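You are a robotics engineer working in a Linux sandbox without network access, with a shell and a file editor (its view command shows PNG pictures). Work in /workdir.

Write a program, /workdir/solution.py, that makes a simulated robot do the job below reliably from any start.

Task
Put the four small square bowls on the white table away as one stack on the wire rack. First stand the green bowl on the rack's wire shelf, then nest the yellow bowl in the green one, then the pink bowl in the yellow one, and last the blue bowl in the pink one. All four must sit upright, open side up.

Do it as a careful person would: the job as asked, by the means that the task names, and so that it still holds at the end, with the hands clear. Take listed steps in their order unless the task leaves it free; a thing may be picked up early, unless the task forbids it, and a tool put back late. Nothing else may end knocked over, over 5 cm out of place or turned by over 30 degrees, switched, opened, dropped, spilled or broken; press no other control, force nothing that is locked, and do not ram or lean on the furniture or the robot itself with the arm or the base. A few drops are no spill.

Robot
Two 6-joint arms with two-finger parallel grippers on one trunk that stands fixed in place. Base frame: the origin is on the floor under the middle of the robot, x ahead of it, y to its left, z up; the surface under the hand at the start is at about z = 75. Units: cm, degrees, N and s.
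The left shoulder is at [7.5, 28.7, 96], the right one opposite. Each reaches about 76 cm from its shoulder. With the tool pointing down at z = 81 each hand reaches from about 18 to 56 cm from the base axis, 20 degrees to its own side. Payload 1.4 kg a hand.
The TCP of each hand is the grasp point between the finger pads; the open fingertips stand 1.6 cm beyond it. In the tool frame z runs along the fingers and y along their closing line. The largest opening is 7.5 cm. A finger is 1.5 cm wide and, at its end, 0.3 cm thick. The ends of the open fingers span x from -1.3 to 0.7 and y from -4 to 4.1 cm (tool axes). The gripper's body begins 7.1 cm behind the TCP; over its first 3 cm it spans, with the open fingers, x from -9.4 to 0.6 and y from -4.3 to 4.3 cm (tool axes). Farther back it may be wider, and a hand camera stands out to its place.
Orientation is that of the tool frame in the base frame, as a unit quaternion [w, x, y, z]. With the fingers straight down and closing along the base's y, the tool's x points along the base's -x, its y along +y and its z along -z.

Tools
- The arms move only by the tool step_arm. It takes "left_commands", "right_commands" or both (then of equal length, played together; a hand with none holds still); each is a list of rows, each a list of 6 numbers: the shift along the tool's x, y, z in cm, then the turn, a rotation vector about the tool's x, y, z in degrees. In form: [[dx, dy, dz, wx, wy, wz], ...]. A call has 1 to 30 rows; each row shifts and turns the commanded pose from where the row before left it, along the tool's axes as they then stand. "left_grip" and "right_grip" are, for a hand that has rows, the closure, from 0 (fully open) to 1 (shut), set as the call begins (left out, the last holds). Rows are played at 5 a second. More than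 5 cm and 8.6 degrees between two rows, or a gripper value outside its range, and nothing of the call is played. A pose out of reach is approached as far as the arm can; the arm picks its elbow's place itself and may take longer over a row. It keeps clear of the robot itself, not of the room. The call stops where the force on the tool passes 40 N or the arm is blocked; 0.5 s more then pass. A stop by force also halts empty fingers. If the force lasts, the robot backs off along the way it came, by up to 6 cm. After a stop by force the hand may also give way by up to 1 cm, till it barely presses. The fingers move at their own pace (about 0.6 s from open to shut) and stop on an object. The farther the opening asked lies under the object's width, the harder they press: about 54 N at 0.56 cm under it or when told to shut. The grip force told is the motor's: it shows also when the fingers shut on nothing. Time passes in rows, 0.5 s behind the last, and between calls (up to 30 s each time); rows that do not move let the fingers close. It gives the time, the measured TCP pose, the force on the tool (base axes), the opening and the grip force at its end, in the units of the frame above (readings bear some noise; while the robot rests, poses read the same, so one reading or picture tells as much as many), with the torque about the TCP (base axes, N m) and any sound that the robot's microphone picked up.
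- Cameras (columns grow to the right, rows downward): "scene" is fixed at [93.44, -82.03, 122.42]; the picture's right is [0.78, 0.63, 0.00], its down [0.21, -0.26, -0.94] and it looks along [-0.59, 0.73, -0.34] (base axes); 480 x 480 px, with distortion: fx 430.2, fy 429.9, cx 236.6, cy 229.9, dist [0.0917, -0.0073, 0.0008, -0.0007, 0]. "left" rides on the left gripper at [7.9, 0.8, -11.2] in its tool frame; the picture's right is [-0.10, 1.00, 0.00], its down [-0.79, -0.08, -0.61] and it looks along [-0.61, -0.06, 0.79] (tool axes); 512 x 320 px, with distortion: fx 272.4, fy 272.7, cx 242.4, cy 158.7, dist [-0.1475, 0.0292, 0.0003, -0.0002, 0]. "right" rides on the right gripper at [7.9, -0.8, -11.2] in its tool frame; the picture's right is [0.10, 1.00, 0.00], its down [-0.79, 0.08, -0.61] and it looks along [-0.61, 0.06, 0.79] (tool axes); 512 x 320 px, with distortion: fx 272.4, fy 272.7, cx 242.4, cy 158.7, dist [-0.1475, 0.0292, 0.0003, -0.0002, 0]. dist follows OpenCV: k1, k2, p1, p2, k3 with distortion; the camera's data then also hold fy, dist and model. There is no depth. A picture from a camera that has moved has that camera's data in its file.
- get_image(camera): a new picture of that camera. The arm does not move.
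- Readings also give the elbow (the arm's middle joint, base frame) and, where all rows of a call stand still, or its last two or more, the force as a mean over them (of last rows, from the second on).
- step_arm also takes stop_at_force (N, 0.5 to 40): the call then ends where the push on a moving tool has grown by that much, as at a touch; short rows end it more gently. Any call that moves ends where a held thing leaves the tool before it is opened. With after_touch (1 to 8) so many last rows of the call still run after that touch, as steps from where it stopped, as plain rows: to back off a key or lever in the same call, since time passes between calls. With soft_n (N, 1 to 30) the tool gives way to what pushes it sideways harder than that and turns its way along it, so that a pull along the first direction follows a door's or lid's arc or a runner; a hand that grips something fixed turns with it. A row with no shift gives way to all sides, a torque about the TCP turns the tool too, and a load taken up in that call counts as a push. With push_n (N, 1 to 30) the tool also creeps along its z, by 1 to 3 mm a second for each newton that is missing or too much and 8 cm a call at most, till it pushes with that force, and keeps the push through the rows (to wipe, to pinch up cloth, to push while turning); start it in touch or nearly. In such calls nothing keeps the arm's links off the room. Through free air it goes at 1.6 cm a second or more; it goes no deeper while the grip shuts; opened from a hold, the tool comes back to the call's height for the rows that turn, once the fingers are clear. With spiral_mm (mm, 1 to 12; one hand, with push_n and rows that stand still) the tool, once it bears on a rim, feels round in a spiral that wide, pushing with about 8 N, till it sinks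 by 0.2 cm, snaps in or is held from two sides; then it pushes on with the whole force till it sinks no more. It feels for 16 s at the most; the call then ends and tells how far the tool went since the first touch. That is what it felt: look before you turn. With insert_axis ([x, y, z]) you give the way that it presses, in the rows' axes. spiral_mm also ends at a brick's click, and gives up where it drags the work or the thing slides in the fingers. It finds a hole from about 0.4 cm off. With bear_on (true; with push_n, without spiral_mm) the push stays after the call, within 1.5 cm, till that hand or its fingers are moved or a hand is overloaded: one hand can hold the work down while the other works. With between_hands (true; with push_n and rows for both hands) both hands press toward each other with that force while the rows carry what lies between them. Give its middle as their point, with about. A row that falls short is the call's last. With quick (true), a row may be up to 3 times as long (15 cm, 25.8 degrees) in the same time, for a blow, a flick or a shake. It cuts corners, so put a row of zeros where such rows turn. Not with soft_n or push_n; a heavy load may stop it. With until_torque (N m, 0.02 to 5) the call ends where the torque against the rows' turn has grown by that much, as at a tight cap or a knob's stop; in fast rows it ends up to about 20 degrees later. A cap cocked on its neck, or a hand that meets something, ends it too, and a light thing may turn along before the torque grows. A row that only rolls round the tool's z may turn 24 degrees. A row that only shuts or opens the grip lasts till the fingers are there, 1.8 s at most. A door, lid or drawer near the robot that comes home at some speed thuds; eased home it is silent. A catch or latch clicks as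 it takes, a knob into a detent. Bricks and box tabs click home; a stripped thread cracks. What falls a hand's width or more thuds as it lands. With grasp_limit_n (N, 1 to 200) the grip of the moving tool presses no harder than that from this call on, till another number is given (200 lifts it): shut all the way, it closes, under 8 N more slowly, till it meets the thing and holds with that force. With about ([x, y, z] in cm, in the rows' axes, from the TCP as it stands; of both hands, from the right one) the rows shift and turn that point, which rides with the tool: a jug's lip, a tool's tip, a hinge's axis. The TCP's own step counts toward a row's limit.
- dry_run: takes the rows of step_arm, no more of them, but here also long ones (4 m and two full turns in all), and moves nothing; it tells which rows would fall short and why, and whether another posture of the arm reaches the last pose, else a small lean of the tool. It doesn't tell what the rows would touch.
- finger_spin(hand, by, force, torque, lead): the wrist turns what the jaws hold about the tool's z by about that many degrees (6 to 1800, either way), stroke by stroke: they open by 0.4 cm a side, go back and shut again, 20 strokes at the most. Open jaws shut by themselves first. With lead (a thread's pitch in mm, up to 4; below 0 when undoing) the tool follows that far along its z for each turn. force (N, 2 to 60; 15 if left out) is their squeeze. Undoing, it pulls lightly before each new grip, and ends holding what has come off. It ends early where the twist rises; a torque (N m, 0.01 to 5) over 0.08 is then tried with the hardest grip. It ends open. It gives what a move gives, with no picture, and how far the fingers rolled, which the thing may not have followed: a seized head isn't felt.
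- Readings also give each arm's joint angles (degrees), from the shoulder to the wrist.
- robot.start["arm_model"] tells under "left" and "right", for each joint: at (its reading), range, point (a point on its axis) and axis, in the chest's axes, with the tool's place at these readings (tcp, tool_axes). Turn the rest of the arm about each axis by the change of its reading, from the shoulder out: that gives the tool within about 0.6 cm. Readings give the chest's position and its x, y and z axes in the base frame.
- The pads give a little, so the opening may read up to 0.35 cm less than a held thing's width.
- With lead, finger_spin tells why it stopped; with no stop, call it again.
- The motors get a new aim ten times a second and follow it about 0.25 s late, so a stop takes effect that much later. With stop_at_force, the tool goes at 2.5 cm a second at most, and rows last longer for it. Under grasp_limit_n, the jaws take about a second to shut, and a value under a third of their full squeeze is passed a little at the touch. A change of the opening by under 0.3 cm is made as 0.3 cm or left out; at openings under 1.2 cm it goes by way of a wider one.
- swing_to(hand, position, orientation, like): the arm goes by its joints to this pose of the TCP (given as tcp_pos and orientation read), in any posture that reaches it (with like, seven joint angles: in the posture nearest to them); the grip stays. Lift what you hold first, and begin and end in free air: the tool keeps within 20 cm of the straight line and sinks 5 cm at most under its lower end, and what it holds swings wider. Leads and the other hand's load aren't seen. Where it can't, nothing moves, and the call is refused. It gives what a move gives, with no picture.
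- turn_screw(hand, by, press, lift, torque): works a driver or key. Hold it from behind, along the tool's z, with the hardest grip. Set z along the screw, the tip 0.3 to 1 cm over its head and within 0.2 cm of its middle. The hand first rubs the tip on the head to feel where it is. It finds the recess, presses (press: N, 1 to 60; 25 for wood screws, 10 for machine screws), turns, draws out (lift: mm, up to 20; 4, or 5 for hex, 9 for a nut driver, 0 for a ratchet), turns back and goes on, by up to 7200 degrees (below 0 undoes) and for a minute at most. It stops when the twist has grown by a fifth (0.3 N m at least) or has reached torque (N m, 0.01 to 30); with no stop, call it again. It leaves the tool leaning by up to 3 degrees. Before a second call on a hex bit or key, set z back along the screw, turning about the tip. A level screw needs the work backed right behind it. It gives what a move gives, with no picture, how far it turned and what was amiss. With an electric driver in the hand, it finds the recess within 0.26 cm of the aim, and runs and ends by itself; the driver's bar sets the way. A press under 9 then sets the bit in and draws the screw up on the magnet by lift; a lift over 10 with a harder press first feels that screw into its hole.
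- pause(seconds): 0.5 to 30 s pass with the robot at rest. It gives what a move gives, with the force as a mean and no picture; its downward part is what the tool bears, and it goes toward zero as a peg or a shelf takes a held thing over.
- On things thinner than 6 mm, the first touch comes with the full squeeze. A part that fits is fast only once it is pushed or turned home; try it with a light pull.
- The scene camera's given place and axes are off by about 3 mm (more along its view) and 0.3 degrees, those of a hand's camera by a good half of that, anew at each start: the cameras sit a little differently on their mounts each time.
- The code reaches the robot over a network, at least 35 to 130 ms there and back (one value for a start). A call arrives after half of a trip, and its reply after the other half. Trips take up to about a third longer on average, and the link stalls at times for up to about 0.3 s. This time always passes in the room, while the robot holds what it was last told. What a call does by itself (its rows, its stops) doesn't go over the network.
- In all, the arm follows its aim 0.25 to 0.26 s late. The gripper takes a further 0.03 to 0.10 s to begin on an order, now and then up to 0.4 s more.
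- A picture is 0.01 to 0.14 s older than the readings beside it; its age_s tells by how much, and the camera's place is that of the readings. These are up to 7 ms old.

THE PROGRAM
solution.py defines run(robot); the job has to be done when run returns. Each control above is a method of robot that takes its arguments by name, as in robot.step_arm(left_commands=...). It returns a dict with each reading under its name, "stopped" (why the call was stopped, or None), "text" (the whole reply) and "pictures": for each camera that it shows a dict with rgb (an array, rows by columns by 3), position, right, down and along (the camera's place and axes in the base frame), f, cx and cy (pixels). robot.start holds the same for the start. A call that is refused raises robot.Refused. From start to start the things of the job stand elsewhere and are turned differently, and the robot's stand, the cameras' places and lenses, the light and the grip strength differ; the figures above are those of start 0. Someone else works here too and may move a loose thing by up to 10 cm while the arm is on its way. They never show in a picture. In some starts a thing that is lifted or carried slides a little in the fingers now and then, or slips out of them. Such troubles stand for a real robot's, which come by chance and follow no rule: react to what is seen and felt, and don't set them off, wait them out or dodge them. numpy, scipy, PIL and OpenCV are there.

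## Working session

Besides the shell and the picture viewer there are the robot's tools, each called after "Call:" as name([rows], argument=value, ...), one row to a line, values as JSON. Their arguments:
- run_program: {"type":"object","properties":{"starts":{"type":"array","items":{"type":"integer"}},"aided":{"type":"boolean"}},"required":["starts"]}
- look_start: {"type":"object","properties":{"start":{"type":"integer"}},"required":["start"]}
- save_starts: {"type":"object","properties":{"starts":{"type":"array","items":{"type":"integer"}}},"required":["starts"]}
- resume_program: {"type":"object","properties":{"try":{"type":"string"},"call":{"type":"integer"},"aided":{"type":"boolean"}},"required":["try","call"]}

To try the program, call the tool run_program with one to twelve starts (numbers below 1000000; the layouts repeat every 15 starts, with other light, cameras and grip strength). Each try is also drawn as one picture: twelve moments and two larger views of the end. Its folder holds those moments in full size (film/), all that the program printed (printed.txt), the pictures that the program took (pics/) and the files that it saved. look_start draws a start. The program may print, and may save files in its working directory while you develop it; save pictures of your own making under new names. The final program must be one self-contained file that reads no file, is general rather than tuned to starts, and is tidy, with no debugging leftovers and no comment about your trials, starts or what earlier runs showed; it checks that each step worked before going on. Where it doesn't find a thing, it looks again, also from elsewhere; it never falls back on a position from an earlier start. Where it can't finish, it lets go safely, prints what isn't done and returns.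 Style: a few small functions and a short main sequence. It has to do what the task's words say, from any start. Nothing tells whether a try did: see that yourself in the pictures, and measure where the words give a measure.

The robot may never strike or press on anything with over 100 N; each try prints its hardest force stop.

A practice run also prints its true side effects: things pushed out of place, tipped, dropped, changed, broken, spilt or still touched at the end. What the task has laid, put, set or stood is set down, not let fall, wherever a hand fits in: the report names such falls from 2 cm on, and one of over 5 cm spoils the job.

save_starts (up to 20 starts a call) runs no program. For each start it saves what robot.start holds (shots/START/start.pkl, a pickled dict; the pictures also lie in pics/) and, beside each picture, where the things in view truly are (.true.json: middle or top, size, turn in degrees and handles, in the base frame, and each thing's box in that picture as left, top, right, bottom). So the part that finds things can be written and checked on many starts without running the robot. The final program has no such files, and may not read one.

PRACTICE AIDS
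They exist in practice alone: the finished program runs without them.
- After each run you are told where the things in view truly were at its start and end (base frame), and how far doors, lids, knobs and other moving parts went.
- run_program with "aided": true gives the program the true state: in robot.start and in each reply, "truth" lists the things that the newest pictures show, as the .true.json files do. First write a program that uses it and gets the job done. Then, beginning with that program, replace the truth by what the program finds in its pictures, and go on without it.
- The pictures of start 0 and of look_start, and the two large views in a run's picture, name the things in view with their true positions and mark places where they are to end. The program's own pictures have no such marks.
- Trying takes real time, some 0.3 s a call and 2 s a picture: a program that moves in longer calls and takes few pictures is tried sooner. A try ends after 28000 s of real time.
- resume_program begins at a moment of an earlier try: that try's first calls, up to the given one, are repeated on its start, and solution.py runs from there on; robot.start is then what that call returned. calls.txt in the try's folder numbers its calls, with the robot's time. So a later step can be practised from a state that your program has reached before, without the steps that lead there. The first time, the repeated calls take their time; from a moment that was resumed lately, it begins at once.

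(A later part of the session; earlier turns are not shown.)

```bash
cd /workdir && cat src/a_geo.py src/b_arm.py
```

```text
"""Stack the four square bowls on the wire rack: green, then yellow, pink and blue nested in it.

The bowls are wider than the jaws open, so each is pinched by the middle of one wall. The scene camera tells roughly
where things are; every grasp and every release is aimed and checked with the camera of the hand that does it.
Lengths are in cm, angles in degrees, and poses are 4 x 4 matrices (or arrays of them).
"""
import contextlib
import copy
import functools
import itertools
from collections import namedtuple

import cv2
import numpy as np
from numpy.linalg import inv, norm
from scipy import ndimage
from scipy.linalg import block_diag
from scipy.spatial.transform import Rotation

ORDER = ("green", "yellow", "pink", "blue")
TABLE = 75.0
SHELF = TABLE + 14.9
SAFE_HEIGHT = 99.0    # a hand this high is clear of the rack, wherever that stands
RIM = 4.4             # a bowl's height
WALL_SLOPE = 17.0
NEST = 0.97           # how much higher a nested bowl stands than the one that holds it
DEPTH = 1.8           # how far under the rim the fingers reach
SHALLOW = 1.2         # the same, on a bowl that lies in another
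OPEN = 3.0            # the opening of the jaws round a wall
EMPTY = 0.1           # jaws that shut further than this hold nothing
HOVER = 4.8           # the height over its place from which a bowl is set down
# A bowl's outside as rings: height, half width, exponent of the rounded square.
BOWL_RINGS = [(4.4, 4.60, 2.8), (4.2, 4.65, 2.8), (3.0, 4.35, 2.9), (2.0, 4.05, 2.95),
              (1.3, 3.69, 3.5), (0.7, 3.19, 4.1), (0.35, 2.73, 4.4), (0.0, 2.15, 4.4)]
# The rack's bars from the middle of its footprint: one end, the other end, thickness.
RACK_BARS = ([((x, y, 0.5), (x, y, 14.0), 1.15) for x in (-15.75, 15.75) for y in (-9.95, 9.95)]
             + [((x, -9.5, 16.55), (x, 9.5, 16.55), 1.1) for x in (-15.75, 15.75)]
             + [((-15, y, 15.0), (15, y, 15.0), 0.8) for y in (-9.9, 9.9)])
RACK_WIRES = [((-13, y, 14.8), (13, y, 14.8), 0.0) for y in (-6.6, -3.3, 0, 3.3, 6.6)]


class Trouble(Exception):
    """A step did not work."""


# ---------------------------------------------------------------- geometry

def pose(position=(0, 0, 0), rotvec=(0, 0, 0)):
    """The pose, or array of poses, with this position and rotation vector."""
    position, rotvec = np.broadcast_arrays(np.asarray(position, float), np.asarray(rotvec, float))
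    turn = Rotation.from_rotvec(rotvec.reshape(-1, 3).copy(), degrees=True).as_matrix()
    T = np.zeros(position.shape[:-1] + (4, 4))
    T[..., :3, :3], T[..., :3, 3], T[..., 3, 3] = turn.reshape(T.shape[:-2] + (3, 3)), position, 1
    return T


def from_axes(axes, position):
    return pose(position, Rotation.from_matrix(np.transpose(axes)).as_rotvec(degrees=True))


def upright(x, y, z, yaw):
    x, y, z, yaw = np.broadcast_arrays(x, y, z, yaw)
    return pose(np.stack([x, y, z], -1), yaw[..., None] * Z)


def nudge(step):
    return pose(step[..., :3], step[..., 3:6])


def between(A, B):
    """The shift and turn, along A's axes, that lead from pose A to pose B."""
    D = inv(A) @ B
    turn = Rotation.from_matrix(D[..., :3, :3].reshape(-1, 3, 3)).as_rotvec(degrees=True)
    return np.concatenate([D[..., :3, 3], turn.reshape(D.shape[:-2] + (3,))], -1)


def apply(T, points):
    return points @ np.swapaxes(T[..., :3, :3], -1, -2) + T[..., None, :3, 3]


def tilt_of(T):
    return np.degrees(np.arccos(np.clip(T[..., 2, 2], -1, 1)))


def yaw_of(T):
    return np.degrees(np.arctan2(T[1, 0], T[0, 0]))


def grid(*axes):
    return np.array(list(itertools.product(*axes)), float)


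def spread(a, b, step):
    """Points from a to b, at most a step apart."""
    return np.linspace(a, b, int(norm(np.subtract(b, a)) / step) + 2)


def ring(height, half, exponent, count):
    a = np.linspace(0, 2 * np.pi, count, endpoint=False)
    r = half / (np.abs(np.cos(a)) ** exponent + np.abs(np.sin(a)) ** exponent) ** (1 / exponent)
    return np.stack([r * np.cos(a), r * np.sin(a), np.full(count, height)], 1)


def linearise(f, x, step=0.01):
    """The value and the Jacobian of a function that takes a batch of vectors."""
    y = f(x + np.vstack([np.zeros(len(x)), step * np.eye(len(x))]))
    return y[0], (y[1:] - y[0]).T / step


X, Y, Z = np.eye(3)
BOWL = np.vstack([ring(*r, 56) for r in BOWL_RINGS])
QUARTERS = upright(0, 0, 0, np.arange(0, 360, 90))


# ---------------------------------------------------------------- the arms

def finger_points(opening):
    """The corners of both fingers in the tool's frame."""
    corners = [(0.6, 0, 1.6), (-0.9, 0, 1.6), (0.6, 0.35, 1.6), (-0.9, 0.35, 1.6), (-2, 0, 0), (0.65, 0.8, 0),
               (-3.8, 0, -2), (0.65, 0, -2), (0.65, 1.2, -2), (-6, 0, -4), (0.65, 0, -4), (0.65, 1.7, -4),
               (-9.4, 0, -5.5), (0.65, 0, -5.7), (0.65, 2.4, -5.7), (-4.4, 3.3, -5.7)]
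    return [(np.array(corners) + opening / 2 * Y) * (1, side, 1) for side in (1, -1)]


# The gripper's body, its camera and the wrist as balls in the tool's frame: x, y, z, radius.
HAND_BALLS = np.vstack([grid((-8.2, -4.4, -0.6), (-3.2, 0, 3.2), [-8], [1.7]), grid([-4.4], [0], (-11.5, -15, -18), [3.2]),
                        [(8.2, 0.6, -11.8, 1.7), (8.2, -0.6, -11.8, 1.7), (5, 0, -12, 1.0), (2, 0, -12, 1.0)]])


class Arm:
    """One arm. Its angles count from the upright arm: azimuth, shoulder, elbow, wrist pitch, lean and roll."""

    JOINTS = [0, 1, 3, 4, 5, 6]
    FRICTION = np.array([0.15, 0.5, 0.2, 0.2, 0.25, 0.25])    # a moving joint trails its aim by at least this

    def __init__(self, robot, hand):
        self.robot, self.hand = robot, hand
        start, model = robot.start, robot.start["arm_model"][hand]
        chest = from_axes(start["chest axes"], start["chest position"])
        tool = chest @ from_axes(model["tool_axes"], model["tcp"])
        axis = np.array(model["axis"])[self.JOINTS] @ chest[:3, :3].T
        point = apply(chest, np.array(model["point"])[self.JOINTS])
        wrist = point[5] + axis[5] * np.linalg.lstsq(np.c_[axis[4], -axis[5]], point[5] - point[4], rcond=None)[0][1]
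        self.base = point[0] * (1, 1, 0)
        flat = (np.vstack([point[1:4], wrist]) - self.base) @ np.c_[np.cross(axis[1], Z), Z]
        self.shoulder, self.lengths = flat[0], norm(np.diff(flat, axis=0), axis=1)
        self.wrist = apply(inv(tool), wrist[None])[0]
        self.sign = np.sign([axis[0, 2], 1, 1, 1, np.cross(axis[3], tool[:3, 2]) @ axis[4], axis[5] @ tool[:3, 2]])
        self.zero = np.array(model["at"])[self.JOINTS] - self.sign * self.ik(tool)
        self.limits = np.sort((np.array(model["range"])[self.JOINTS].T - self.zero) * self.sign, axis=0)
        self.read(start)
        self.goal, self.lead = self.angles, np.zeros(6)
        self.mount = inv(self.fk(self.angles)) @ camera_pose(start["pictures"][hand])

    def read(self, reply):
        self.reply = reply
        self.angles = (np.array(reply[f"{self.hand}_joint angles"])[self.JOINTS] - self.zero) * self.sign
        self.opening = reply[f"{self.hand}_gripper_width"]

    def skeleton(self, q):
        """Where the elbow, the wrist's pitch joint and the wrist's centre are."""
        a = np.radians(q)
        slope = np.cumsum(a[..., 1:4], -1)
        r = self.shoulder[0] + np.cumsum(self.lengths * np.sin(slope), -1)
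        z = self.shoulder[1] + np.cumsum(self.lengths * np.cos(slope), -1)
        return self.base + np.stack([r * np.cos(a[..., :1]), r * np.sin(a[..., :1]), z], -1)

    def fk(self, q):
        return (pose(self.skeleton(q)[..., 2, :], q[..., :1] * Z) @ pose(rotvec=q[..., 1:4].sum(-1)[..., None] * Y)
                @ pose(rotvec=q[..., 4:5] * X) @ pose(rotvec=q[..., 5:] * Z) @ pose(-self.wrist))

    def ik(self, T):
        """The angles for a tool pose; not numbers where it is out of reach."""
        w = T[..., :3, 3] + T[..., :3, :3] @ self.wrist - self.base
        azimuth = np.arctan2(w[..., 1], w[..., 0])
        c, s = np.cos(azimuth)[..., None], np.sin(azimuth)[..., None]
        out, side = c * T[..., 0, :3] + s * T[..., 1, :3], c * T[..., 1, :3] - s * T[..., 0, :3]
        pitch = np.arctan2(out[..., 2], T[..., 2, 2]) % (2 * np.pi)
        lean, roll = -np.arcsin(np.clip(side[..., 2], -1, 1)), np.arctan2(side[..., 0], side[..., 1])
        upper, fore, last = self.lengths
        u = np.hypot(w[..., 0], w[..., 1]) - last * np.sin(pitch) - self.shoulder[0]
        v = w[..., 2] - last * np.cos(pitch) - self.shoulder[1]
        with np.errstate(invalid="ignore"):
            bend = np.arccos((u * u + v * v - upper ** 2 - fore ** 2) / (2 * upper * fore))
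        up = np.arctan2(u, v) - np.arctan2(fore * np.sin(bend), upper + fore * np.cos(bend))
        return np.degrees(np.stack([azimuth, up, bend, pitch - up - bend, lean, roll], -1))

    def slack(self, q):
        """Roughly how many cm the arm is from full stretch and from its joints' ends."""
        stretch = self.lengths[:2].sum() * (1 - np.cos(np.radians(q[..., 2] / 2)))
        ends = np.minimum(q - self.limits[0], self.limits[1] - q).min(-1) / 4
        return np.nan_to_num(np.minimum(stretch, ends), nan=-9)

    def balls(self, q):
        """Centres and radii of balls that cover the hand without its fingers, the wrist and the forearm."""
        elbow, joint, _ = np.moveaxis(self.skeleton(q), -2, 0)
        motor = apply(self.fk(q * (1, 1, 1, 1, 1, 0)), self.wrist[None] - 6.8 * X)
        centres = [apply(self.fk(q), HAND_BALLS[:, :3]), motor, np.linspace(elbow, joint, 5, axis=-2)]
        return np.concatenate(centres, -2), np.r_[HAND_BALLS[:, 3], [4.3] * 6]

    def play(self, goals, trim=0.0, **options):
        """Send one row for each goal, aiming ahead of it by what the joints' friction holds back."""
        aims = [self.goal + self.lead]
        for goal in goals:
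            push, lead = 2 * (goal - self.goal) + trim, self.lead + trim
            self.lead = np.clip(lead + push, np.minimum(lead, -self.FRICTION), np.maximum(lead, self.FRICTION))
            self.goal = goal
            aims.append(goal + self.lead)
        poses = self.fk(np.array(aims))
        rows = between(poses[:-1], poses[1:])
        for i in range(0, len(rows), 30):
            try:
                self.read(self.robot.step_arm(**{f"{self.hand}_commands": rows[i:i + 30].tolist()}, **options))
            except self.robot.Refused as refusal:
                self.give_up(refusal)
            short = "out of reach" in self.reply["text"] or np.abs(self.angles - aims[i:i + 31][-1]).max() > 6
            if short or self.reply["stopped"]:
                self.give_up(self.reply["stopped"] or "it fell short")

    def give_up(self, reason):
        """Make the place where the arm has got to its new aim, and report why it got no farther."""
        position, orientation, joints = (self.reply[f"{self.hand}_{name}"] for name in ("tcp_pos", "orientation", "joint angles"))
        with contextlib.suppress(self.robot.Refused):
            self.robot.swing_to(hand=self.hand, position=position, orientation=orientation, like=joints)
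        self.goal, self.lead = self.angles, np.zeros(6)
        raise Trouble(f"the {self.hand} arm was stopped ({reason})")

    def follow(self, path, pace=3.6):
        """Move along a fine path of angles at up to `pace` cm a row, easing in and out."""
        path = np.vstack([self.goal, path])
        poses = self.fk(path)
        steps = between(poses[:-1], poses[1:])
        way = np.r_[0, np.cumsum(np.maximum(norm(steps[:, :3], axis=1), norm(steps[:, 3:], axis=1) / 2))]
        t = np.linspace(0, 1, int(1.5 * way[-1] / pace) + 3)[1:]
        self.play(np.stack([np.interp(way[-1] * t * t * (3 - 2 * t), way, joint) for joint in path.T], 1))

    def settle(self, within):
        """Take up what the soft joints still lack of the goal. They come to rest a little differently each time."""
        for _ in range(4):
            miss = between(self.fk(self.angles), self.fk(self.goal))
            if norm(miss[:3]) < within and norm(miss[3:]) < 6 * within:
                break
            self.play([self.goal], trim=np.clip(0.6 * (self.goal - self.angles), -1.5 - self.lead, 1.5 - self.lead))

    def rise_to(self, height):
        tool = self.fk(self.goal)
        if tool[2, 3] < height:
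            self.follow(self.ik(pose(spread(0 * Z, (height - tool[2, 3]) * Z, 1)) @ tool))

    def grip(self, opening):
        self.play([self.goal] * 3, **{f"{self.hand}_grip": 1 - opening / 7.5})
```

```bash
cd /workdir && cat src/g_main.py
```

```text
# ---------------------------------------------------------------- looking for things

def nearest_arms(world, point):
    return sorted(world.arms, key=lambda arm: norm(point - arm.base))


def locate(world, colour):
    """Look for a bowl where it was last seen, then with the scene camera, then all over the table."""
    def last_seen(swing):
        point = world.bowl(colour)[:3, 3]
        return colour in overlook(world, nearest_arms(world, point)[0], point, swing)

    world.doubt(colour)
    if colour in world.belief.slots and last_seen(0):
        return
    for arm in world.arms:
        park(world, arm)
    if colour in world.look() or colour in world.belief.slots and (last_seen(20) or last_seen(-20)):
        return
    for reach, arm, azimuth in itertools.product((45, 22), world.arms, np.radians((0, 40, -40, 75, -75))):
        if colour in overlook(world, arm, arm.base + (reach * np.cos(azimuth), reach * np.sin(azimuth), TABLE)):
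            return
    raise Trouble(f"the {colour} bowl is nowhere to be seen")


def locate_rack(world):
    """Find the rack in the latest pictures, and look at it from above until it shows where it was expected."""
    for swing in (0, 15, -15, 0):
        guess, _ = find_rack(world.shots[-3:])
        point = guess[:3, 3] + 12 * Z
        overlook(world, nearest_arms(world, point)[0], point, swing)
        rack, clarity = find_rack(world.shots[-4:])
        if clarity > 0.2 and norm(rack[:3, 3] - guess[:3, 3]) < 6:
            world.rack = rack
            return
    raise Trouble("the rack is nowhere to be seen")


def survey(world):
    """Find the rack, the top of the stack and the other bowls afresh."""
    for colour in set(ORDER) - set(world.stack[:-1]):
        world.doubt(colour)
    for arm in world.arms:
        park(world, arm)
    world.look()
    middle = np.mean([world.bowl(c)[:3, 3] for c in world.standing()] or [(45, 0, TABLE)], 0)
    for arm in nearest_arms(world, middle)[::-1]:
        overlook(world, arm, (middle + (50, np.clip(middle[1], -30, 30), TABLE)) / 2)
    locate_rack(world)
    for colour in reversed(ORDER):
        if colour in world.lost:
            locate(world, colour)
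    feet = [*apply(world.rack, grid((-16, 16), (-10, 10), [0]))[:, :2], *(world.bowl(c)[:2, 3] for c in ORDER)]
    world.table = cv2.convexHull(np.float32([*world.table, *feet]))[:, 0].astype(float)


def check_rack(world):
    """Make sure that the rack is still where it was; look closer if the scene camera casts doubt on that."""
    world.look()
    before, steps = world.rack, grid(np.arange(-12, 12.1, 0.5), np.arange(-12, 12.1, 0.5), np.arange(-16, 17, 4))
    scores = rack_scorer(*world.shots[-1], 1)(steps + (*before[:2, 3], yaw_of(before)))
    if scores.max() - scores[norm(steps / (2.5, 2.5, 10), axis=1) < 1].max() > 0.05:
        del world.shots[:-1]
        locate_rack(world)
        if norm(world.rack[:3, 3] - before[:3, 3]) > 2.5 or abs(world.rack[:3, 0] @ before[:3, 1]) > 0.15:
            raise Trouble("the rack has moved")


def check_bowl(world, arm, colour):
    """Make sure that a bowl is still about where it was."""
    before = world.bowl(colour)
    if colour not in world.look(arm):
        raise Trouble(f"the {colour} bowl is not in sight")
    change = between(before, world.bowl(colour))
    if norm(change[:3]) > 2.5 or norm(change[3:]) > 20:
        raise Trouble(f"the {colour} bowl has moved")


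def check_load(world, arm):
    """Make sure that the bowl is still in the hand, and return the bowls that are seen."""
    if arm.opening < EMPTY:
        raise Trouble(f"the {world.held} bowl is not in the hand")
    seen = world.look(arm)
    if world.held not in seen:
        raise Trouble(f"the {world.held} bowl does not lie in the hand as it should")
    return seen


def check_stack(world, arm):
    """With a bowl held over the stack, make sure that the stack is there; look from the side if the bowl hides it."""
    expected, hover = top_of_stack(world), world.tool(arm)
    if not set(world.stack) & check_load(world, arm):
        aside = (hover @ inv(world.belief.pose("grasp")) - hover)[:3, 3] * (2, 2, 0) - 6 * outward(arm, hover)
        travel(world, arm, pose(aside + Z) @ hover)
        if not set(world.stack) & check_load(world, arm):
            raise Trouble("the stack is not in sight")
        travel(world, arm, hover)
    if norm(between(expected, top_of_stack(world))[:3]) > 3:
        raise Trouble("the stack has moved")


def in_place(world, colour):
    """Whether a bowl sits upright where it belongs: on the shelf, or deep in the top bowl of the stack."""
    bowl = world.bowl(colour)
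    if world.stack:
        high = apply(bowl, (RIM * Z)[None])[0, 2] - (SHELF + len(world.stack) * NEST + RIM)
        return abs(high) < 0.48 and tilt_of(bowl) < 8 and norm((bowl - world.bowl(world.stack[-1]))[:2, 3]) < 1.5
    offset = between(world.rack, bowl)[:3] - (SHELF - TABLE) * Z
    return (np.abs(offset) < (12, 7, 0.8)).all() and tilt_of(bowl) < 6


# ---------------------------------------------------------------- taking and leaving a bowl

def lift(world, arm):
    """Raise the bowl that has just been gripped. If it stands under something, draw it out from there first."""
    start = world.tool(arm)
    for way, heading in [(0, 0), *grid((3, 5.5, 8, 11), range(0, 360, 30))]:
        out = pose(way * upright(0, 0, 0, heading)[:3, 0] + 0.4 * Z) @ start
        path = world.belief.aim(arm, np.array([start, out, *(raised(arm, out, h) for h in (1.5, 3, HOVER))]))
        if arm.slack(path).min() > 0.2:
            drawn, lifted = (world.gap(arm, q, ["table", *world.stack]) for q in (np.linspace(path[0], path[1], 6), path[2:]))
            if lifted.min() > 1.3 and drawn.min() > min(drawn[0] - 0.3, 1):
                if way:
                    glide(world, arm, out, within=np.inf)
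                break
    glide(world, arm, raised(arm, world.tool(arm), HOVER), within=1)


def pick(world, colour, plan):
    """Bring the fingers round a bowl's wall, looking on the way, then grip and lift it."""
    arm, grasp = plan.arm, plan.approach
    world.tried.append(world.bowl(colour) @ grasp)
    park(world, world.other(arm))
    travel(world, arm, world.bowl(colour) @ grasp @ BACK)
    check_bowl(world, arm, colour)
    glide(world, arm, world.bowl(colour) @ grasp)
    check_bowl(world, arm, colour)
    if norm(between(world.belief.tool(arm, arm.angles), world.bowl(colour) @ grasp)[:3]) > 0.3:
        glide(world, arm, world.bowl(colour) @ grasp)
    arm.grip(0)
    world.held, world.holder = colour, arm
    world.belief.reset("grasp", GRIPPED, plan.hold)
    lift(world, arm)
    check_load(world, arm)


def back_off(world, arm, tool):
    """Draw the open fingers back from a pose, or up from it if the arm cannot go back."""
    reachable = arm.slack(world.belief.aim(arm, tool @ BACK)) > 0.1
    glide(world, arm, tool @ BACK if reachable else raised(arm, tool, HOVER - 1), within=1)


def let_go(world, arm, opening):
    """Open the fingers and draw them away, upwards at first so that they don't drag the bowl."""
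    arm.grip(opening)
    world.held = world.holder = None
    tool = world.tool(arm)
    glide(world, arm, raised(arm, tool, 2), within=np.inf)
    back_off(world, arm, tool)
    arm.grip(OPEN)


def bring_over(world, arm, spot):
    """Carry the held bowl to just over a spot, and return the spot turned the way round that the bowl will stand."""
    spot = spot @ best_turn(world, arm, spot)
    travel(world, arm, raised(arm, release_pose(world, arm, spot), HOVER))
    return spot


def set_down(world, arm, spot):
    """Stand the held bowl at a spot on the shelf or on the table."""
    spot = bring_over(world, arm, spot)
    world.look(arm)
    glide(world, arm, raised(arm, release_pose(world, arm, spot), 1))
    glide(world, arm, release_pose(world, arm, spot), within=np.inf)
    world.belief.reset(world.held, SET_DOWN, spot)
    let_go(world, arm, OPEN)


def nest(world, arm):
    """Lower the held bowl into the stack until the outer finger is just over the rim, and let it slip home."""
    def over_stack(height):
        return raised(arm, release_pose(world, arm, top_of_stack(world) @ turn, nesting=True), height)

    turn = best_turn(world, arm, top_of_stack(world))
    travel(world, arm, over_stack(HOVER - 1))
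    check_stack(world, arm)
    glide(world, arm, over_stack(1.5))
    check_load(world, arm)
    glide(world, arm, over_stack(0), within=0.5)
    world.belief.loosen(world.stack[0], JOSTLED)
    world.belief.reset(world.held, RELEASED, pose(NEST * Z), on=world.stack[-1])
    let_go(world, arm, OPEN / 2)


def put_back(world, arm):
    """Stand the held bowl at a free place on the table, the nearest that the arm gets to easily."""
    spots = table_spots(world, world.held)
    spare = room(world, arm, spots[:, None] @ QUARTERS @ world.belief.pose("grasp"), [world.held]).max(1)
    for spot in spots[np.argsort(norm(spots[:, :2, 3] - world.tool(arm)[:2, 3], axis=1) / 40 - spare)[:12]]:
        with contextlib.suppress(Trouble):
            set_down(world, arm, spot)
        if arm.opening < EMPTY or not world.holder:
            return
    raise Trouble(f"there is no way to put the {world.held} bowl down")


def free_hands(world):
    """Put down what is still held, and draw the open fingers back from whatever they are at."""
    if world.holder and world.holder.opening > EMPTY:
        put_back(world, world.holder)
    world.held = world.holder = None
    for arm in world.arms:
        arm.grip(OPEN)
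        if world.gap(arm, arm.goal) < 1.5:
            back_off(world, arm, world.tool(arm))


# ---------------------------------------------------------------- the job

def carry(world, colour):
    """Carry a bowl to its place, or to a spot on the table from which that is reached, and see where it ends up."""
    goal = top_of_stack(world) if world.stack else shelf_spot(world)
    plan = choose(world, colour, goal)
    arm = plan.arm
    pick(world, colour, plan)
    if plan.stopover is not None:
        set_down(world, arm, plan.stopover)
    elif world.stack:
        nest(world, arm)
    else:
        bring_over(world, arm, goal)
        check_rack(world)
        check_load(world, arm)
        set_down(world, arm, goal)
    if colour not in world.look(arm):
        locate(world, colour)


def take_out(world, colour):
    """Have a second look at a bowl that seems to have stuck in the stack. If it has, stand it on the table again."""
    locate(world, colour)
    if not in_place(world, colour):
        pick(world, colour, choose(world, colour, top_of_stack(world)))
        free_hands(world)
        survey(world)


def put_away(world, colour):
    """Carry a bowl until it is in its place. After a mishap, free the hands, look afresh and go on from there."""
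    world.tried.clear()
    for mishaps in range(6):
        try:
            if mishaps == 1 and not world.holder:
                free_hands(world)
                locate(world, colour)
            elif mishaps:
                free_hands(world)
                survey(world)
            for _ in range(5):
                if in_place(world, colour):
                    world.add_to_stack(colour)
                    return
                step = take_out if world.in_stack(colour) else carry
                step(world, colour)
            reason = "it does not sit right"
        except Trouble as trouble:
            reason = trouble
    raise Trouble(f"the {colour} bowl could not be put in its place: {reason}")


def run(robot):
    world = World(robot)
    try:
        for arm in world.arms:
            arm.rise_to(SAFE_HEIGHT)
            arm.grip(OPEN)
        survey(world)
        for colour in ORDER:
            put_away(world, colour)
    except Trouble as trouble:
        print(f"Not put away: {', '.join(ORDER[len(world.stack):])}, because {trouble}.")
    try:
        free_hands(world)
        for arm in world.arms:
            park(world, arm)
    except Trouble as trouble:
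        print(f"The hands are not clear, because {trouble}.")
```

```bash
cd /workdir && cat src/c_view.py src/d_rack.py
```

```text
# ---------------------------------------------------------------- pictures

# Each bowl's direction in the plane (log red/green, log blue/green), its spread, and the least distance from grey.
HUES = {"green": (-107, 22, 0.42), "yellow": (-71, 16, 0.35), "pink": (3, 22, 0.20), "blue": (152, 18, 0.27)}
# A bowl's fitted pose, the linear equations that its outline gives for a step from that pose, the share of the
# outline that was seen, and how badly it fits.
Fit = namedtuple("Fit", "pose evidence share cost")


def camera_pose(picture):
    return from_axes([picture["right"], picture["down"], picture["along"]], picture["position"])


def tint_of(rgb):
    """The smoothed picture, and its log red/green and log blue/green."""
    image = cv2.GaussianBlur(rgb.astype(np.float32), (0, 0), 0.7) + 4
    return image, np.log(image[..., ::2] / image[..., 1:2])


def colour_cast(rgb):
    """The tint of the bright, greyish part of a picture."""
    image, tint = tint_of(rgb)
    light, daylight = image.mean(-1), np.array([-0.1, 0.08])
    grey = (light > np.median(light)) & (light < 245) & (norm(tint - daylight, axis=-1) < 0.25)
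    return np.median(tint[grey], 0) if grey.sum() > 500 else daylight


def grow(mask, pixels):
    return cv2.dilate(mask.astype(np.uint8), np.ones((2 * pixels + 1,) * 2, np.uint8)) > 0


def beyond(points, hull):
    """How far points lie outside a convex outline."""
    normal = (np.roll(hull, -1, 0) - hull)[:, ::-1] * (1, -1)
    normal /= norm(normal, axis=1, keepdims=True) + 1e-9
    return (points @ normal.T - (hull * normal).sum(1)).max(1)


class View:
    """A picture without its lens distortion, split into the bowls' colours. Poses are in the camera's frame."""

    def __init__(self, picture, cast, arm=None):
        rgb, border = picture["rgb"], 48 if arm else 0
        self.arm, self.angles = arm, arm and arm.angles
        self.f, self.centre = picture["f"], np.array([picture["cx"], picture["cy"]]) + border
        lens = np.array([[self.f, 0, picture["cx"]], [0, picture.get("fy", self.f), picture["cy"]], [0, 0, 1]])
        ideal = np.array([[self.f, 0, self.centre[0]], [0, self.f, self.centre[1]], [0, 0, 1]])
        size = (rgb.shape[1] + 2 * border, rgb.shape[0] + 2 * border)
        u, v = cv2.initUndistortRectifyMap(lens, np.array(picture.get("dist", [0] * 5), float), None, ideal, size, cv2.CV_32FC1)
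        self.image, tint = tint_of(cv2.remap(rgb, u, v, cv2.INTER_CUBIC, borderMode=cv2.BORDER_REPLICATE))
        self.clear = (u > 3) & (v > 3) & (u < rgb.shape[1] - 4) & (v < rgb.shape[0] - 4)
        a, b = np.moveaxis(tint - cast, -1, 0)
        hue, self.depth = np.degrees(np.arctan2(b, a)), np.hypot(a, b)
        vivid = (self.depth * self.image.mean(-1) > 9) & grow(self.clear, 3)
        self.masks = {colour: ndimage.binary_opening((np.abs((hue - middle + 180) % 360 - 180) < width)
                                                     & (self.depth > least) & vivid, np.ones((2, 2)))
                      for colour, (middle, width, least) in HUES.items()}
        if arm:
            for part in finger_points(arm.opening) + [grid((-9.4, 0.6), (-4.3, 4.3), (-6.5, -8))]:
                self.clear &= ~grow(self.fill(self.hull(inv(arm.mount), part)), 6)

    def project(self, T, points):
        p = apply(T, points)
        return self.f * p[..., :2] / np.maximum(p[..., 2:], 1) + self.centre

    def hull(self, T, points):
        pixels = self.project(T, points)
        return pixels[cv2.convexHull(pixels.astype(np.float32), returnPoints=False)[:, 0]]

    def fill(self, hull):
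        return cv2.fillConvexPoly(np.zeros(self.clear.shape, np.uint8), np.int32(hull * 8), 1, shift=3) > 0

    def blobs(self, colour):
        """The patches of a colour, largest first."""
        labels, _ = ndimage.label(self.masks[colour])
        sizes = np.bincount(labels[self.clear])[1:]
        return [labels == i + 1 for i in np.argsort(-sizes)[:6] if sizes[i] >= 30]

    def edge(self, colour, mask):
        """Points on a patch's outline, to a fraction of a pixel, where it borders on a dull background."""
        contours, _ = cv2.findContours(mask.astype(np.uint8), cv2.RETR_EXTERNAL, cv2.CHAIN_APPROX_NONE)
        p = np.vstack([np.zeros((0, 2), int)] + [c[:, 0] for c in contours])
        hidden = grow(~self.clear, 1) | grow(np.any([m for c, m in self.masks.items() if c != colour], 0), 4)
        if len(p) > 20:
            p = p[~hidden[p[:, 1], p[:, 0]] & (beyond(p, np.float32(cv2.convexHull(np.int32(p))[:, 0])) > -3)]
        if len(p) <= 20:
            return p[:0]
        slope = np.dstack(np.gradient(cv2.GaussianBlur(mask.astype(np.float32), (0, 0), 1.5))[::-1])[p[:, 1], p[:, 0]]
        outward = -slope / (norm(slope, axis=1, keepdims=True) + 1e-9)
        u, v = np.float32(p[:, None] + np.arange(-3, 3.6, 0.5)[:, None] * outward[:, None]).T
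        profile, depth = (cv2.remap(image, u.T.copy(), v.T.copy(), cv2.INTER_LINEAR, borderMode=cv2.BORDER_REPLICATE)
                          for image in (self.image, np.float32(self.depth)))
        profile -= 0.85 * profile.mean(-1, keepdims=True)
        profile -= profile[:, -3:].mean(1, keepdims=True)
        inner = profile[:, :3].mean(1, keepdims=True)
        share = np.clip((profile * inner).sum(-1) / ((inner * inner).sum(-1) + 1e-6), 0, 1)
        p = p + (share[:, 2:-2].sum(1, keepdims=True) / 2 - 2.25) * outward
        return p[depth[:, -1] < np.minimum(0.4, 0.65 * depth[:, 0])]

    def fit(self, colour, T, cov):
        """Fit a bowl to its outline, from a guess T with this covariance. None if no such bowl is there."""
        if min(apply(T, BOWL)[:, 2]) < 1:
            return None
        near = grow(self.fill(self.hull(T, BOWL)), 12)
        blobs = [blob for blob in self.blobs(colour) if near[blob].mean() > 0.25]
        if not blobs:
            return None
        # Much paler patches are the glow that a bowl casts on the table.
        usual = np.median(self.depth[np.any(blobs, 0) & self.clear])
        mask = np.any([blob for blob in blobs if np.median(self.depth[blob & self.clear]) > usual / 2], 0)
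        edge = self.edge(colour, mask)
        length = len(edge)
        if length < 20:
            return None
        edge, noise = edge[::length // 160 + 1], 0.3 + 0.025 * self.f / norm(T[:3, 3])

        def misses(steps):
            return np.array([beyond(edge, self.hull(t, BOWL)) for t in T @ nudge(steps)])

        step, prior = np.zeros(6), inv(cov)
        for scale in noise * np.r_[np.geomspace(40, 1.5, 12), [1.5] * 3]:
            miss, J = linearise(misses, step)
            weight = 25 / len(miss) / (scale ** 2 + miss ** 2)
            step = step - np.linalg.solve(J.T * weight @ J + prior, J.T * weight @ miss + prior @ step)
        T = T @ nudge(step)
        miss, J = linearise(misses, np.zeros(6))
        hull, matched = self.hull(T, BOWL), np.mean(np.abs(miss) < 3 * noise)
        inside = self.fill(hull)
        shown = inside & self.clear & (mask | (self.depth < 0.3) & ~np.any(list(self.masks.values()), 0))
        spilt = (~grow(inside, 3))[mask & self.clear & (self.depth > 0.7 * usual)].mean()
        filled = mask[shown].sum() / (shown.sum() + 1)
        self.why = (length, matched, spilt, filled)  # DEV
        if spilt > 0.04 or filled < 0.5 or matched + filled < 1.3:
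            return None
        # The first column stands for an outline that is found too wide or too narrow all round.
        rows = np.c_[np.ones(len(miss)), J, miss] * np.sqrt(25 / len(miss) / (scale ** 2 + miss ** 2))[:, None]
        evidence = np.linalg.qr(np.vstack([rows, np.eye(8)[0] / noise]), mode="r")[1:7, 1:]
        share = length * matched / cv2.arcLength(np.float32(hull), True)
        return Fit(T, evidence, share, np.log1p((miss / scale) ** 2).mean())


# ---------------------------------------------------------------- finding the rack

BAR_POINTS = np.vstack([[np.r_[p, np.subtract(b, a) / norm(np.subtract(b, a)), width] for p in spread(a, b, 4.5 if width else 9)]
                        for a, b, width in RACK_BARS + RACK_WIRES])


def straight_edges(view, count=16):
    """For each of several directions, how clearly a straight edge runs that way through each pixel (0 to 1)."""
    dy, dx = np.gradient(np.log(view.image.mean(-1) + 20))
    maps = []
    for a in np.arange(count) * np.pi / count:
        line, t = np.zeros((15, 15), np.float32), np.linspace(-6, 6, 40)
        np.add.at(line, (np.rint(7 + t * np.sin(a)).astype(int), np.rint(7 + t * np.cos(a)).astype(int)), 1 / len(t))
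        maps.append(np.abs(cv2.filter2D(dy * np.float32(np.cos(a)) - dx * np.float32(np.sin(a)), -1, line)))
    best = np.max(maps, 0)
    maps = np.maximum(maps * (maps / (best + 1e-6)) ** 4 - 2 * np.median(best[view.clear]), 0)
    return maps / (maps + 0.015)


def rack_scorer(view, camera, reach):
    """A function that tells how well racks at given (x, y, yaw) match the edges within `reach` pixels of their bars."""
    maps = np.array([cv2.dilate(m, np.ones((2 * reach + 1,) * 2, np.uint8)) for m in straight_edges(view)])
    maps -= (np.roll(maps, 4, 0) + np.roll(maps, -4, 0)) / 4
    maps[:, ~view.clear] = maps[:, view.clear].mean()
    maps -= maps.mean()

    def score(places):
        T = inv(camera) @ upright(places[:, 0], places[:, 1], TABLE, places[:, 2])
        middle = view.project(T, BAR_POINTS[:, :3])
        run = view.project(T, BAR_POINTS[:, :3] + BAR_POINTS[:, 3:6]) - middle
        angle = np.arctan2(run[..., 1], run[..., 0])
        half = view.f * BAR_POINTS[:, 6] / 2 / np.maximum(apply(T, BAR_POINTS[:, :3])[..., 2], 1)
        direction, total = np.rint(angle * len(maps) / np.pi).astype(int) % len(maps), 0
        for side in (half, -half):
            u = np.rint(middle[..., 0] - side * np.sin(angle)).astype(int).clip(0, maps.shape[2] - 1)
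            v = np.rint(middle[..., 1] + side * np.cos(angle)).astype(int).clip(0, maps.shape[1] - 1)
            total += maps[direction, v, u].mean(-1) / 2
        return total
    return score


def find_rack(shots):
    """The rack's pose that best fits pictures (view, camera pose), and how well it fits the last of them."""
    coarse, fine = ([rack_scorer(view, camera, reach) for view, camera in shots] for reach in (4, 1))
    places = grid(np.arange(26, 95, 2), np.arange(-80, 81, 2), np.arange(0, 180, 6))
    scores = np.concatenate([sum(f(part) for f in coarse) for part in np.array_split(places, 20)])
    found = []
    for _ in range(10):
        best = places[scores.argmax()]
        scores[(norm(places[:, :2] - best[:2], axis=1) < 4) & (np.abs((places[:, 2] - best[2] + 90) % 180 - 90) < 13)] = -9
        near = best + grid(np.arange(-2.4, 2.5, 0.4), np.arange(-2.4, 2.5, 0.4), np.arange(-6, 6.1, 1))
        fit = sum(f(near) for f in coarse) + sum(f(near) for f in fine) + 2 * fine[-1](near)
        found.append((fit.max(), *near[fit.argmax()]))
    _, x, y, yaw = max(found)
    return upright(x, y, TABLE, yaw), fine[-1](np.array([[x, y, yaw]]))[0]
```

```bash
cd /workdir && cat src/e_world.py
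```

```text
# ---------------------------------------------------------------- what is known of the room

# How far things may be from where they are believed to be: three shifts, then three turns.
FLEX = (0.2, 0.2, 0.2, 0.35, 0.35, 0.35)      # a tool, anew in each posture
STANDING = (5, 5, 0.05, 0.5, 0.5, 30)         # a bowl that stands somewhere on a level surface
PUSHED = (1.5, 1.5, 0.05, 0.5, 0.5, 20)       # a bowl that something may have happened to
SET_DOWN = (1, 1, 0.1, 3, 3, 8)               # a bowl that has just been stood somewhere
RELEASED = (0.4, 0.4, 0.8, 6, 6, 3)           # a bowl that has just been let go in the stack
SEATED = (0.08, 0.08, 0.1, 1, 1, 1)           # a bowl that has slipped home in the stack
STUCK = (0.6, 0.6, 1, 6, 6, 20)               # a bowl that lies in the stack anyhow
JOSTLED = (0.7, 0.7, 0.03, 0.5, 0.5, 4)       # the stack, once another bowl is put in
GRIPPED = (0.25, 0.1, 0.25, 2, 2, 2)          # the tool on a bowl's wall
SLID = (0.6, 0.1, 0.6, 2, 10, 3)              # the same, after the bowl has slid
ARM_ERROR = (0.7, 0.7, 0.7, 2.2, 2.2, 2.2, 1, 1, 1)    # the six joint readings, then the arm's place
# Boxes (middle, half size) round the robot's beam, and round the rack's shelf and end frames in the rack's frame.
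BEAM = ((4.3, 0, 83), (12.4, 43.3, 3.3))
RACK_BOXES = ([((0, 0, 14.6), (16, 10.4, 0.5))] + [((x, 0, 16), (0.6, 10.5, 1.1)) for x in (-15.75, 15.75)]
              + [((x, y, 8), (0.6, 0.6, 8)) for x in (-15.75, 15.75) for y in (-9.95, 9.95)])


class Belief:
    """A joint Gaussian over the errors of the arms, of the scene camera and of the bowls' poses."""

    def __init__(self):
        self.slots, self.anchors, self.mean, self.cov = {}, {}, np.zeros(0), np.zeros((0, 0))

    def reset(self, name, sigma, anchor=np.eye(4), on=None):
        """Believe anew that something is at a pose, which may be relative to the thing it stands on."""
        if name not in self.slots:
            self.slots[name] = len(self.mean) + np.arange(len(sigma))
            self.mean, self.cov = np.r_[self.mean, np.zeros(len(sigma))], block_diag(self.cov, np.eye(len(sigma)))
        i, self.anchors[name] = self.slots[name], (anchor, on)
        self.mean[i] = self.cov[i] = self.cov[:, i] = 0
        self.loosen(name, sigma)

    def loosen(self, name, sigma):
        self.cov[self.slots[name], self.slots[name]] += np.square(sigma)

    def error(self, name, x=None):
        return (self.mean if x is None else x)[..., self.slots[name]]

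    def pose(self, name, x=None):
        anchor, on = self.anchors[name]
        return (self.pose(on, x) if on else np.eye(4)) @ anchor @ nudge(self.error(name, x))

    def tool(self, arm, q, x=None):
        """Where the tool truly is when the joints read q."""
        error = self.error(arm.hand, x)
        return pose(error[..., 6:]) @ arm.fk(q + error[..., :6]) @ self.pose(f"{arm.hand} flex", x)

    def aim(self, arm, T):
        """What the joints read when the tool truly is at T."""
        error = self.error(arm.hand)
        return arm.ik(pose(-error[6:]) @ T @ inv(self.pose(f"{arm.hand} flex"))) - error[:6]

    def camera(self, view, x=None):
        return self.tool(view.arm, view.angles, x) @ view.arm.mount if view.arm else self.pose("scene", x)

    def observe(self, view, colour, held=False):
        """Fit a bowl where it is expected and take that in. None if it isn't seen there."""
        def seen(x):
            return inv(self.pose("grasp", x) @ view.arm.mount) if held else inv(self.camera(view, x)) @ self.pose(colour, x)

        if not held and self.camera(view)[2, 3] < self.pose(colour)[2, 3] + 1:
            return None
        guess = seen(self.mean)
        _, H = linearise(lambda x: between(guess, seen(x)), self.mean)
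        fit, x = view.fit(colour, guess, H @ self.cov @ H.T), self.mean
        if not fit:
            return None
        for _ in range(3):
            miss, H = linearise(lambda x: between(fit.pose, seen(x)) @ fit.evidence[:, :6].T + fit.evidence[:, 6], x)
            miss, doubt = miss + H @ (self.mean - x), H @ self.cov @ H.T + np.eye(6)
            gain = self.cov @ H.T @ inv(doubt)
            x = self.mean - gain @ miss
        surprise = miss @ inv(doubt) @ miss
        view.why += (fit.share, fit.cost, surprise)  # DEV
        if surprise > 30:
            return None
        self.mean, self.cov = x, self.cov - gain @ doubt @ gain.T
        return fit._replace(cost=fit.cost + surprise / 25)


class World:
    """The robot, and what it has seen of the rack and the bowls."""

    def __init__(self, robot):
        self.robot, self.belief = robot, Belief()
        self.arms = [Arm(robot, hand) for hand in ("left", "right")]
        self.casts = {name: colour_cast(picture["rgb"]) for name, picture in robot.start["pictures"].items()}
        self.shots, self.stack, self.lost = [], [], set(ORDER)
        self.rack = self.held = self.holder = None
        self.tried = []                  # where the tool has gone to take the present bowl; a retry goes elsewhere
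        self.table = np.zeros((0, 2))    # the outline of the part of the table that things were seen to stand on
        self.belief.reset("scene", (0.3, 0.3, 0.5, 0.3, 0.3, 0.3), camera_pose(robot.start["pictures"]["scene"]))
        for arm in self.arms:
            self.belief.reset(arm.hand, ARM_ERROR)
            self.belief.reset(f"{arm.hand} flex", FLEX)

    def bowl(self, colour):
        return self.belief.pose(colour)

    def standing(self):
        return [colour for colour in ORDER if colour in self.belief.slots and colour != self.held]

    def in_stack(self, colour):
        return bool(self.stack) and self.bowl(colour)[2, 3] > SHELF + NEST / 2

    def add_to_stack(self, colour):
        if self.stack:
            self.belief.reset(colour, SEATED, pose(NEST * Z), on=self.stack[-1])
        self.stack.append(colour)

    def doubt(self, colour):
        """Count a bowl as lost until it is seen again, and allow for its having been pushed."""
        self.lost.add(colour)
        if colour in self.belief.slots:
            self.belief.loosen(self.stack[0] if colour in self.stack else colour, PUSHED)

    def tool(self, arm):
        return self.belief.tool(arm, arm.goal)

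    def other(self, arm):
        return self.arms[1 - self.arms.index(arm)]

    def look(self, arm=None):
        """Take a picture, with an arm's camera or the scene's, and return the bowls that it shows."""
        name = arm.hand if arm else "scene"
        view = View(self.robot.get_image(camera=name)["pictures"][name], self.casts[name], arm)
        if arm:
            self.belief.reset(f"{arm.hand} flex", FLEX)
        fits = {colour: self.belief.observe(view, colour) for colour in self.standing()[::-1]}
        for colour in ORDER:
            cost = fits[colour].cost if fits.get(colour) else 9 if colour in self.lost else 1.5
            if cost > 0.8 and colour not in self.stack[:-1] + [self.held]:
                fits[colour] = self.find(view, colour, cost - 0.3) or fits.get(colour)
        if arm and arm is self.holder:
            fits[self.held] = self.check_hold(view)
        self.shots.append((view, self.belief.camera(view)))
        seen = {colour for colour, fit in fits.items() if fit}
        self.lost -= seen | {self.belief.anchors[colour][1] for colour in seen}
        return seen

    def guesses(self, view, colour):
        """Where the patches of a colour would put that bowl, as arguments for resetting the belief."""
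        camera = self.belief.camera(view)
        lowest, under = (self.stack[0], len(self.stack) - 1) if colour in self.stack else (colour, 0)
        for blob, level in itertools.product(view.blobs(colour)[:3], (SHELF,) if colour in self.stack else (TABLE, SHELF)):
            ray = camera[:3, :3] @ np.r_[(np.argwhere(blob).mean(0)[::-1] - view.centre) / view.f, 1]
            depth = (level + (RIM + under * NEST if under else RIM / 2) - camera[2, 3]) / ray[2]
            x, y, _ = camera[:3, 3] + depth * ray
            if depth > 0 and 0 < x < 110 and abs(y) < 110 and 10 < blob.sum() * (depth / view.f) ** 2 < 160:
                yield from ((lowest, STANDING, upright(x, y, level, yaw)) for yaw in (0, 30, 60))
        if self.stack and colour == ORDER[len(self.stack) % 4] and colour in self.lost:
            yield from ((colour, STUCK, upright(0, 0, 1.5, yaw), self.stack[-1]) for yaw in (0, 30, 60))

    def find(self, view, colour, worst):
        """Search a picture for a bowl on the table, on the shelf or in the stack; the stack is found by its top bowl."""
        best = None
        for guess in list(self.guesses(view, colour)):
            trial = copy.deepcopy(self.belief)
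            trial.reset(*guess)
            fit = trial.observe(view, colour)
            if fit and fit.share > 0.3 and fit.cost < worst and (not best or fit.cost - fit.share < best.cost - best.share):
                best, belief = fit, trial
        if best:
            self.belief = belief
        return best

    def check_hold(self, view):
        """Measure how the held bowl lies in the fingers, which it may have slid in. False if it isn't there."""
        self.belief.loosen("grasp", np.multiply(SLID, 0.15))
        if self.belief.observe(view, self.held, held=True):
            return True
        grasp = self.belief.pose("grasp")
        for turn in (0, 20, -20):
            trial = copy.deepcopy(self.belief)
            trial.reset("grasp", SLID, grasp @ pose(rotvec=turn * Y))
            if trial.observe(view, self.held, held=True):
                self.belief = trial
                return True
        return False

    def gap(self, arm, q, without=()):
        """How near the arm and its load come to anything at the readings q, leaving out the things `without`."""
        other = self.other(arm)
        boxes = [(pose(BEAM[0]), BEAM[1]), (pose(other.base + 100 * Z), (6, 6, 24))]
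        boxes += [] if "table" in without else [(pose(), (300, 300, TABLE))]
        boxes += [(pose(centre), [r + 2] * 3) for centre, r in zip(*other.balls(other.goal)) if r > 3]
        boxes += [(self.bowl(c) @ pose(RIM / 2 * Z), (4.5, 4.5, RIM / 2)) for c in self.standing() if c not in without]
        if self.rack is None:
            boxes.append((pose((100, 0, TABLE)), (80, 200, 17)))
        else:
            boxes += [(self.rack @ pose(middle), half) for middle, half in RACK_BOXES]
        error = self.belief.error(arm.hand)
        centres, radii = arm.balls(q + error[:6])
        rigid = finger_points(OPEN) + ([apply(inv(self.belief.pose("grasp")), BOWL[::7])] if arm is self.holder and self.held not in without else [])
        points = np.concatenate([centres + error[6:], apply(self.belief.tool(arm, q), np.vstack(rigid))], -2)
        radii, least = np.r_[radii, np.zeros(points.shape[-2] - len(radii))], np.inf
        for T, half in boxes:
            d = np.abs(apply(inv(T), points)) - half
            least = np.minimum(least, (norm(np.maximum(d, 0), axis=-1) + np.minimum(d.max(-1), 0) - radii).min(-1))
        return least


# ---------------------------------------------------------------- moving about

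def outward(arm, T):
    """The level direction from the arm's base to a pose."""
    d = (T[..., :3, 3] - arm.base) * (1, 1, 0)
    return d / norm(d, axis=-1, keepdims=True)


def glide(world, arm, T, within=0.25):
    """Move the tool in a straight line to T."""
    start = world.tool(arm)
    path = world.belief.aim(arm, start @ nudge(np.linspace(0, between(start, T), 20)[1:]))
    if arm.slack(path[-1]) < 0.1 or np.isnan(path).any():
        raise Trouble(f"the {arm.hand} arm cannot reach that far")
    arm.follow(path, pace=1.3)
    arm.settle(within)


def travel(world, arm, goal):
    """Move the arm to a tool pose, or to joint readings, by the shortest of a set of routes that keeps clear."""
    goal = world.belief.aim(arm, goal) if goal.ndim == 2 else goal
    if arm.slack(goal) < 0.1:
        raise Trouble(f"the {arm.hand} arm cannot reach that far")
    ends = np.array([arm.goal, goal])
    tools, end_gaps = arm.fk(ends), world.gap(arm, ends)
    shifts = grid((0, 5, 10, 16, 23), (0, 6, 13, 21))
    stops = [arm.ik(pose(shifts[:, :1] * Z - shifts[:, 1:] * outward(arm, T)) @ T) for T in tools]
    stops = [np.vstack([q, s[1:][np.isfinite(s[1:]).all(1)].clip(*(arm.limits + [[4], [-4]]))]) for q, s in zip(ends, stops)]

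    @functools.lru_cache(None)
    def free(a, b, margin):
        q = spread(a, b, 2.5)
        away = norm(arm.fk(q)[:, None, :3, 3] - tools[:, :3, 3], axis=-1)
        return (world.gap(arm, q) > np.minimum(margin, (end_gaps - 0.4 + 0.15 * away).min(1))).all()

    routes = [np.array([ends[0], a, b, ends[1]]) for a, b in itertools.product(*stops)]
    routes.sort(key=lambda route: norm(np.diff(route, axis=0), axis=1).sum())
    for margin, route in itertools.product((3.5, 2), routes):
        if all(free(tuple(route[i]), tuple(route[i + 1]), margin) for i in (0, 2, 1)):
            arm.follow(np.vstack([spread(a, b, 1) for a, b in zip(route, route[1:])]))
            return arm.settle(0.7)
    raise Trouble(f"the {arm.hand} arm finds no free way")


def park(world, arm):
    """Fold the arm away to its own side, high over the table."""
    goal = np.array([45 * np.sign(arm.base[1]), -12, 92, 80, 0, 0])
    if np.abs(arm.goal - goal).max() > 3:
        travel(world, arm, goal)


def overlook(world, arm, point, swing=0):
    """Look down on a point from high up with an arm's camera, and return the bowls that are seen."""
    park(world, world.other(arm))
    towards = point - arm.base
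    azimuth = np.degrees(np.arctan2(towards[1], towards[0])) + swing
    q = grid([azimuth], np.arange(-40, 41, 4), np.arange(30, 131, 4), np.arange(30, 99, 4), [0], [-swing])
    q = q[arm.slack(q) > 1]
    tools = world.belief.tool(arm, q)
    sight = apply(inv(tools @ arm.mount), point[None])[:, 0]
    cost = (np.abs(np.degrees(np.arctan2(sight[:, 1], sight[:, 2])) + 14) / 5 + np.abs(norm(sight, axis=1) - 36) / 12
            + (180 - tilt_of(tools)) / 20 + np.maximum(102 - tools[:, 2, 3], 0) * 5)
    best = q[np.argsort(cost)[:60]]
    travel(world, arm, best[np.argmax(world.gap(arm, best) > 4)])
    return world.look(arm)
```

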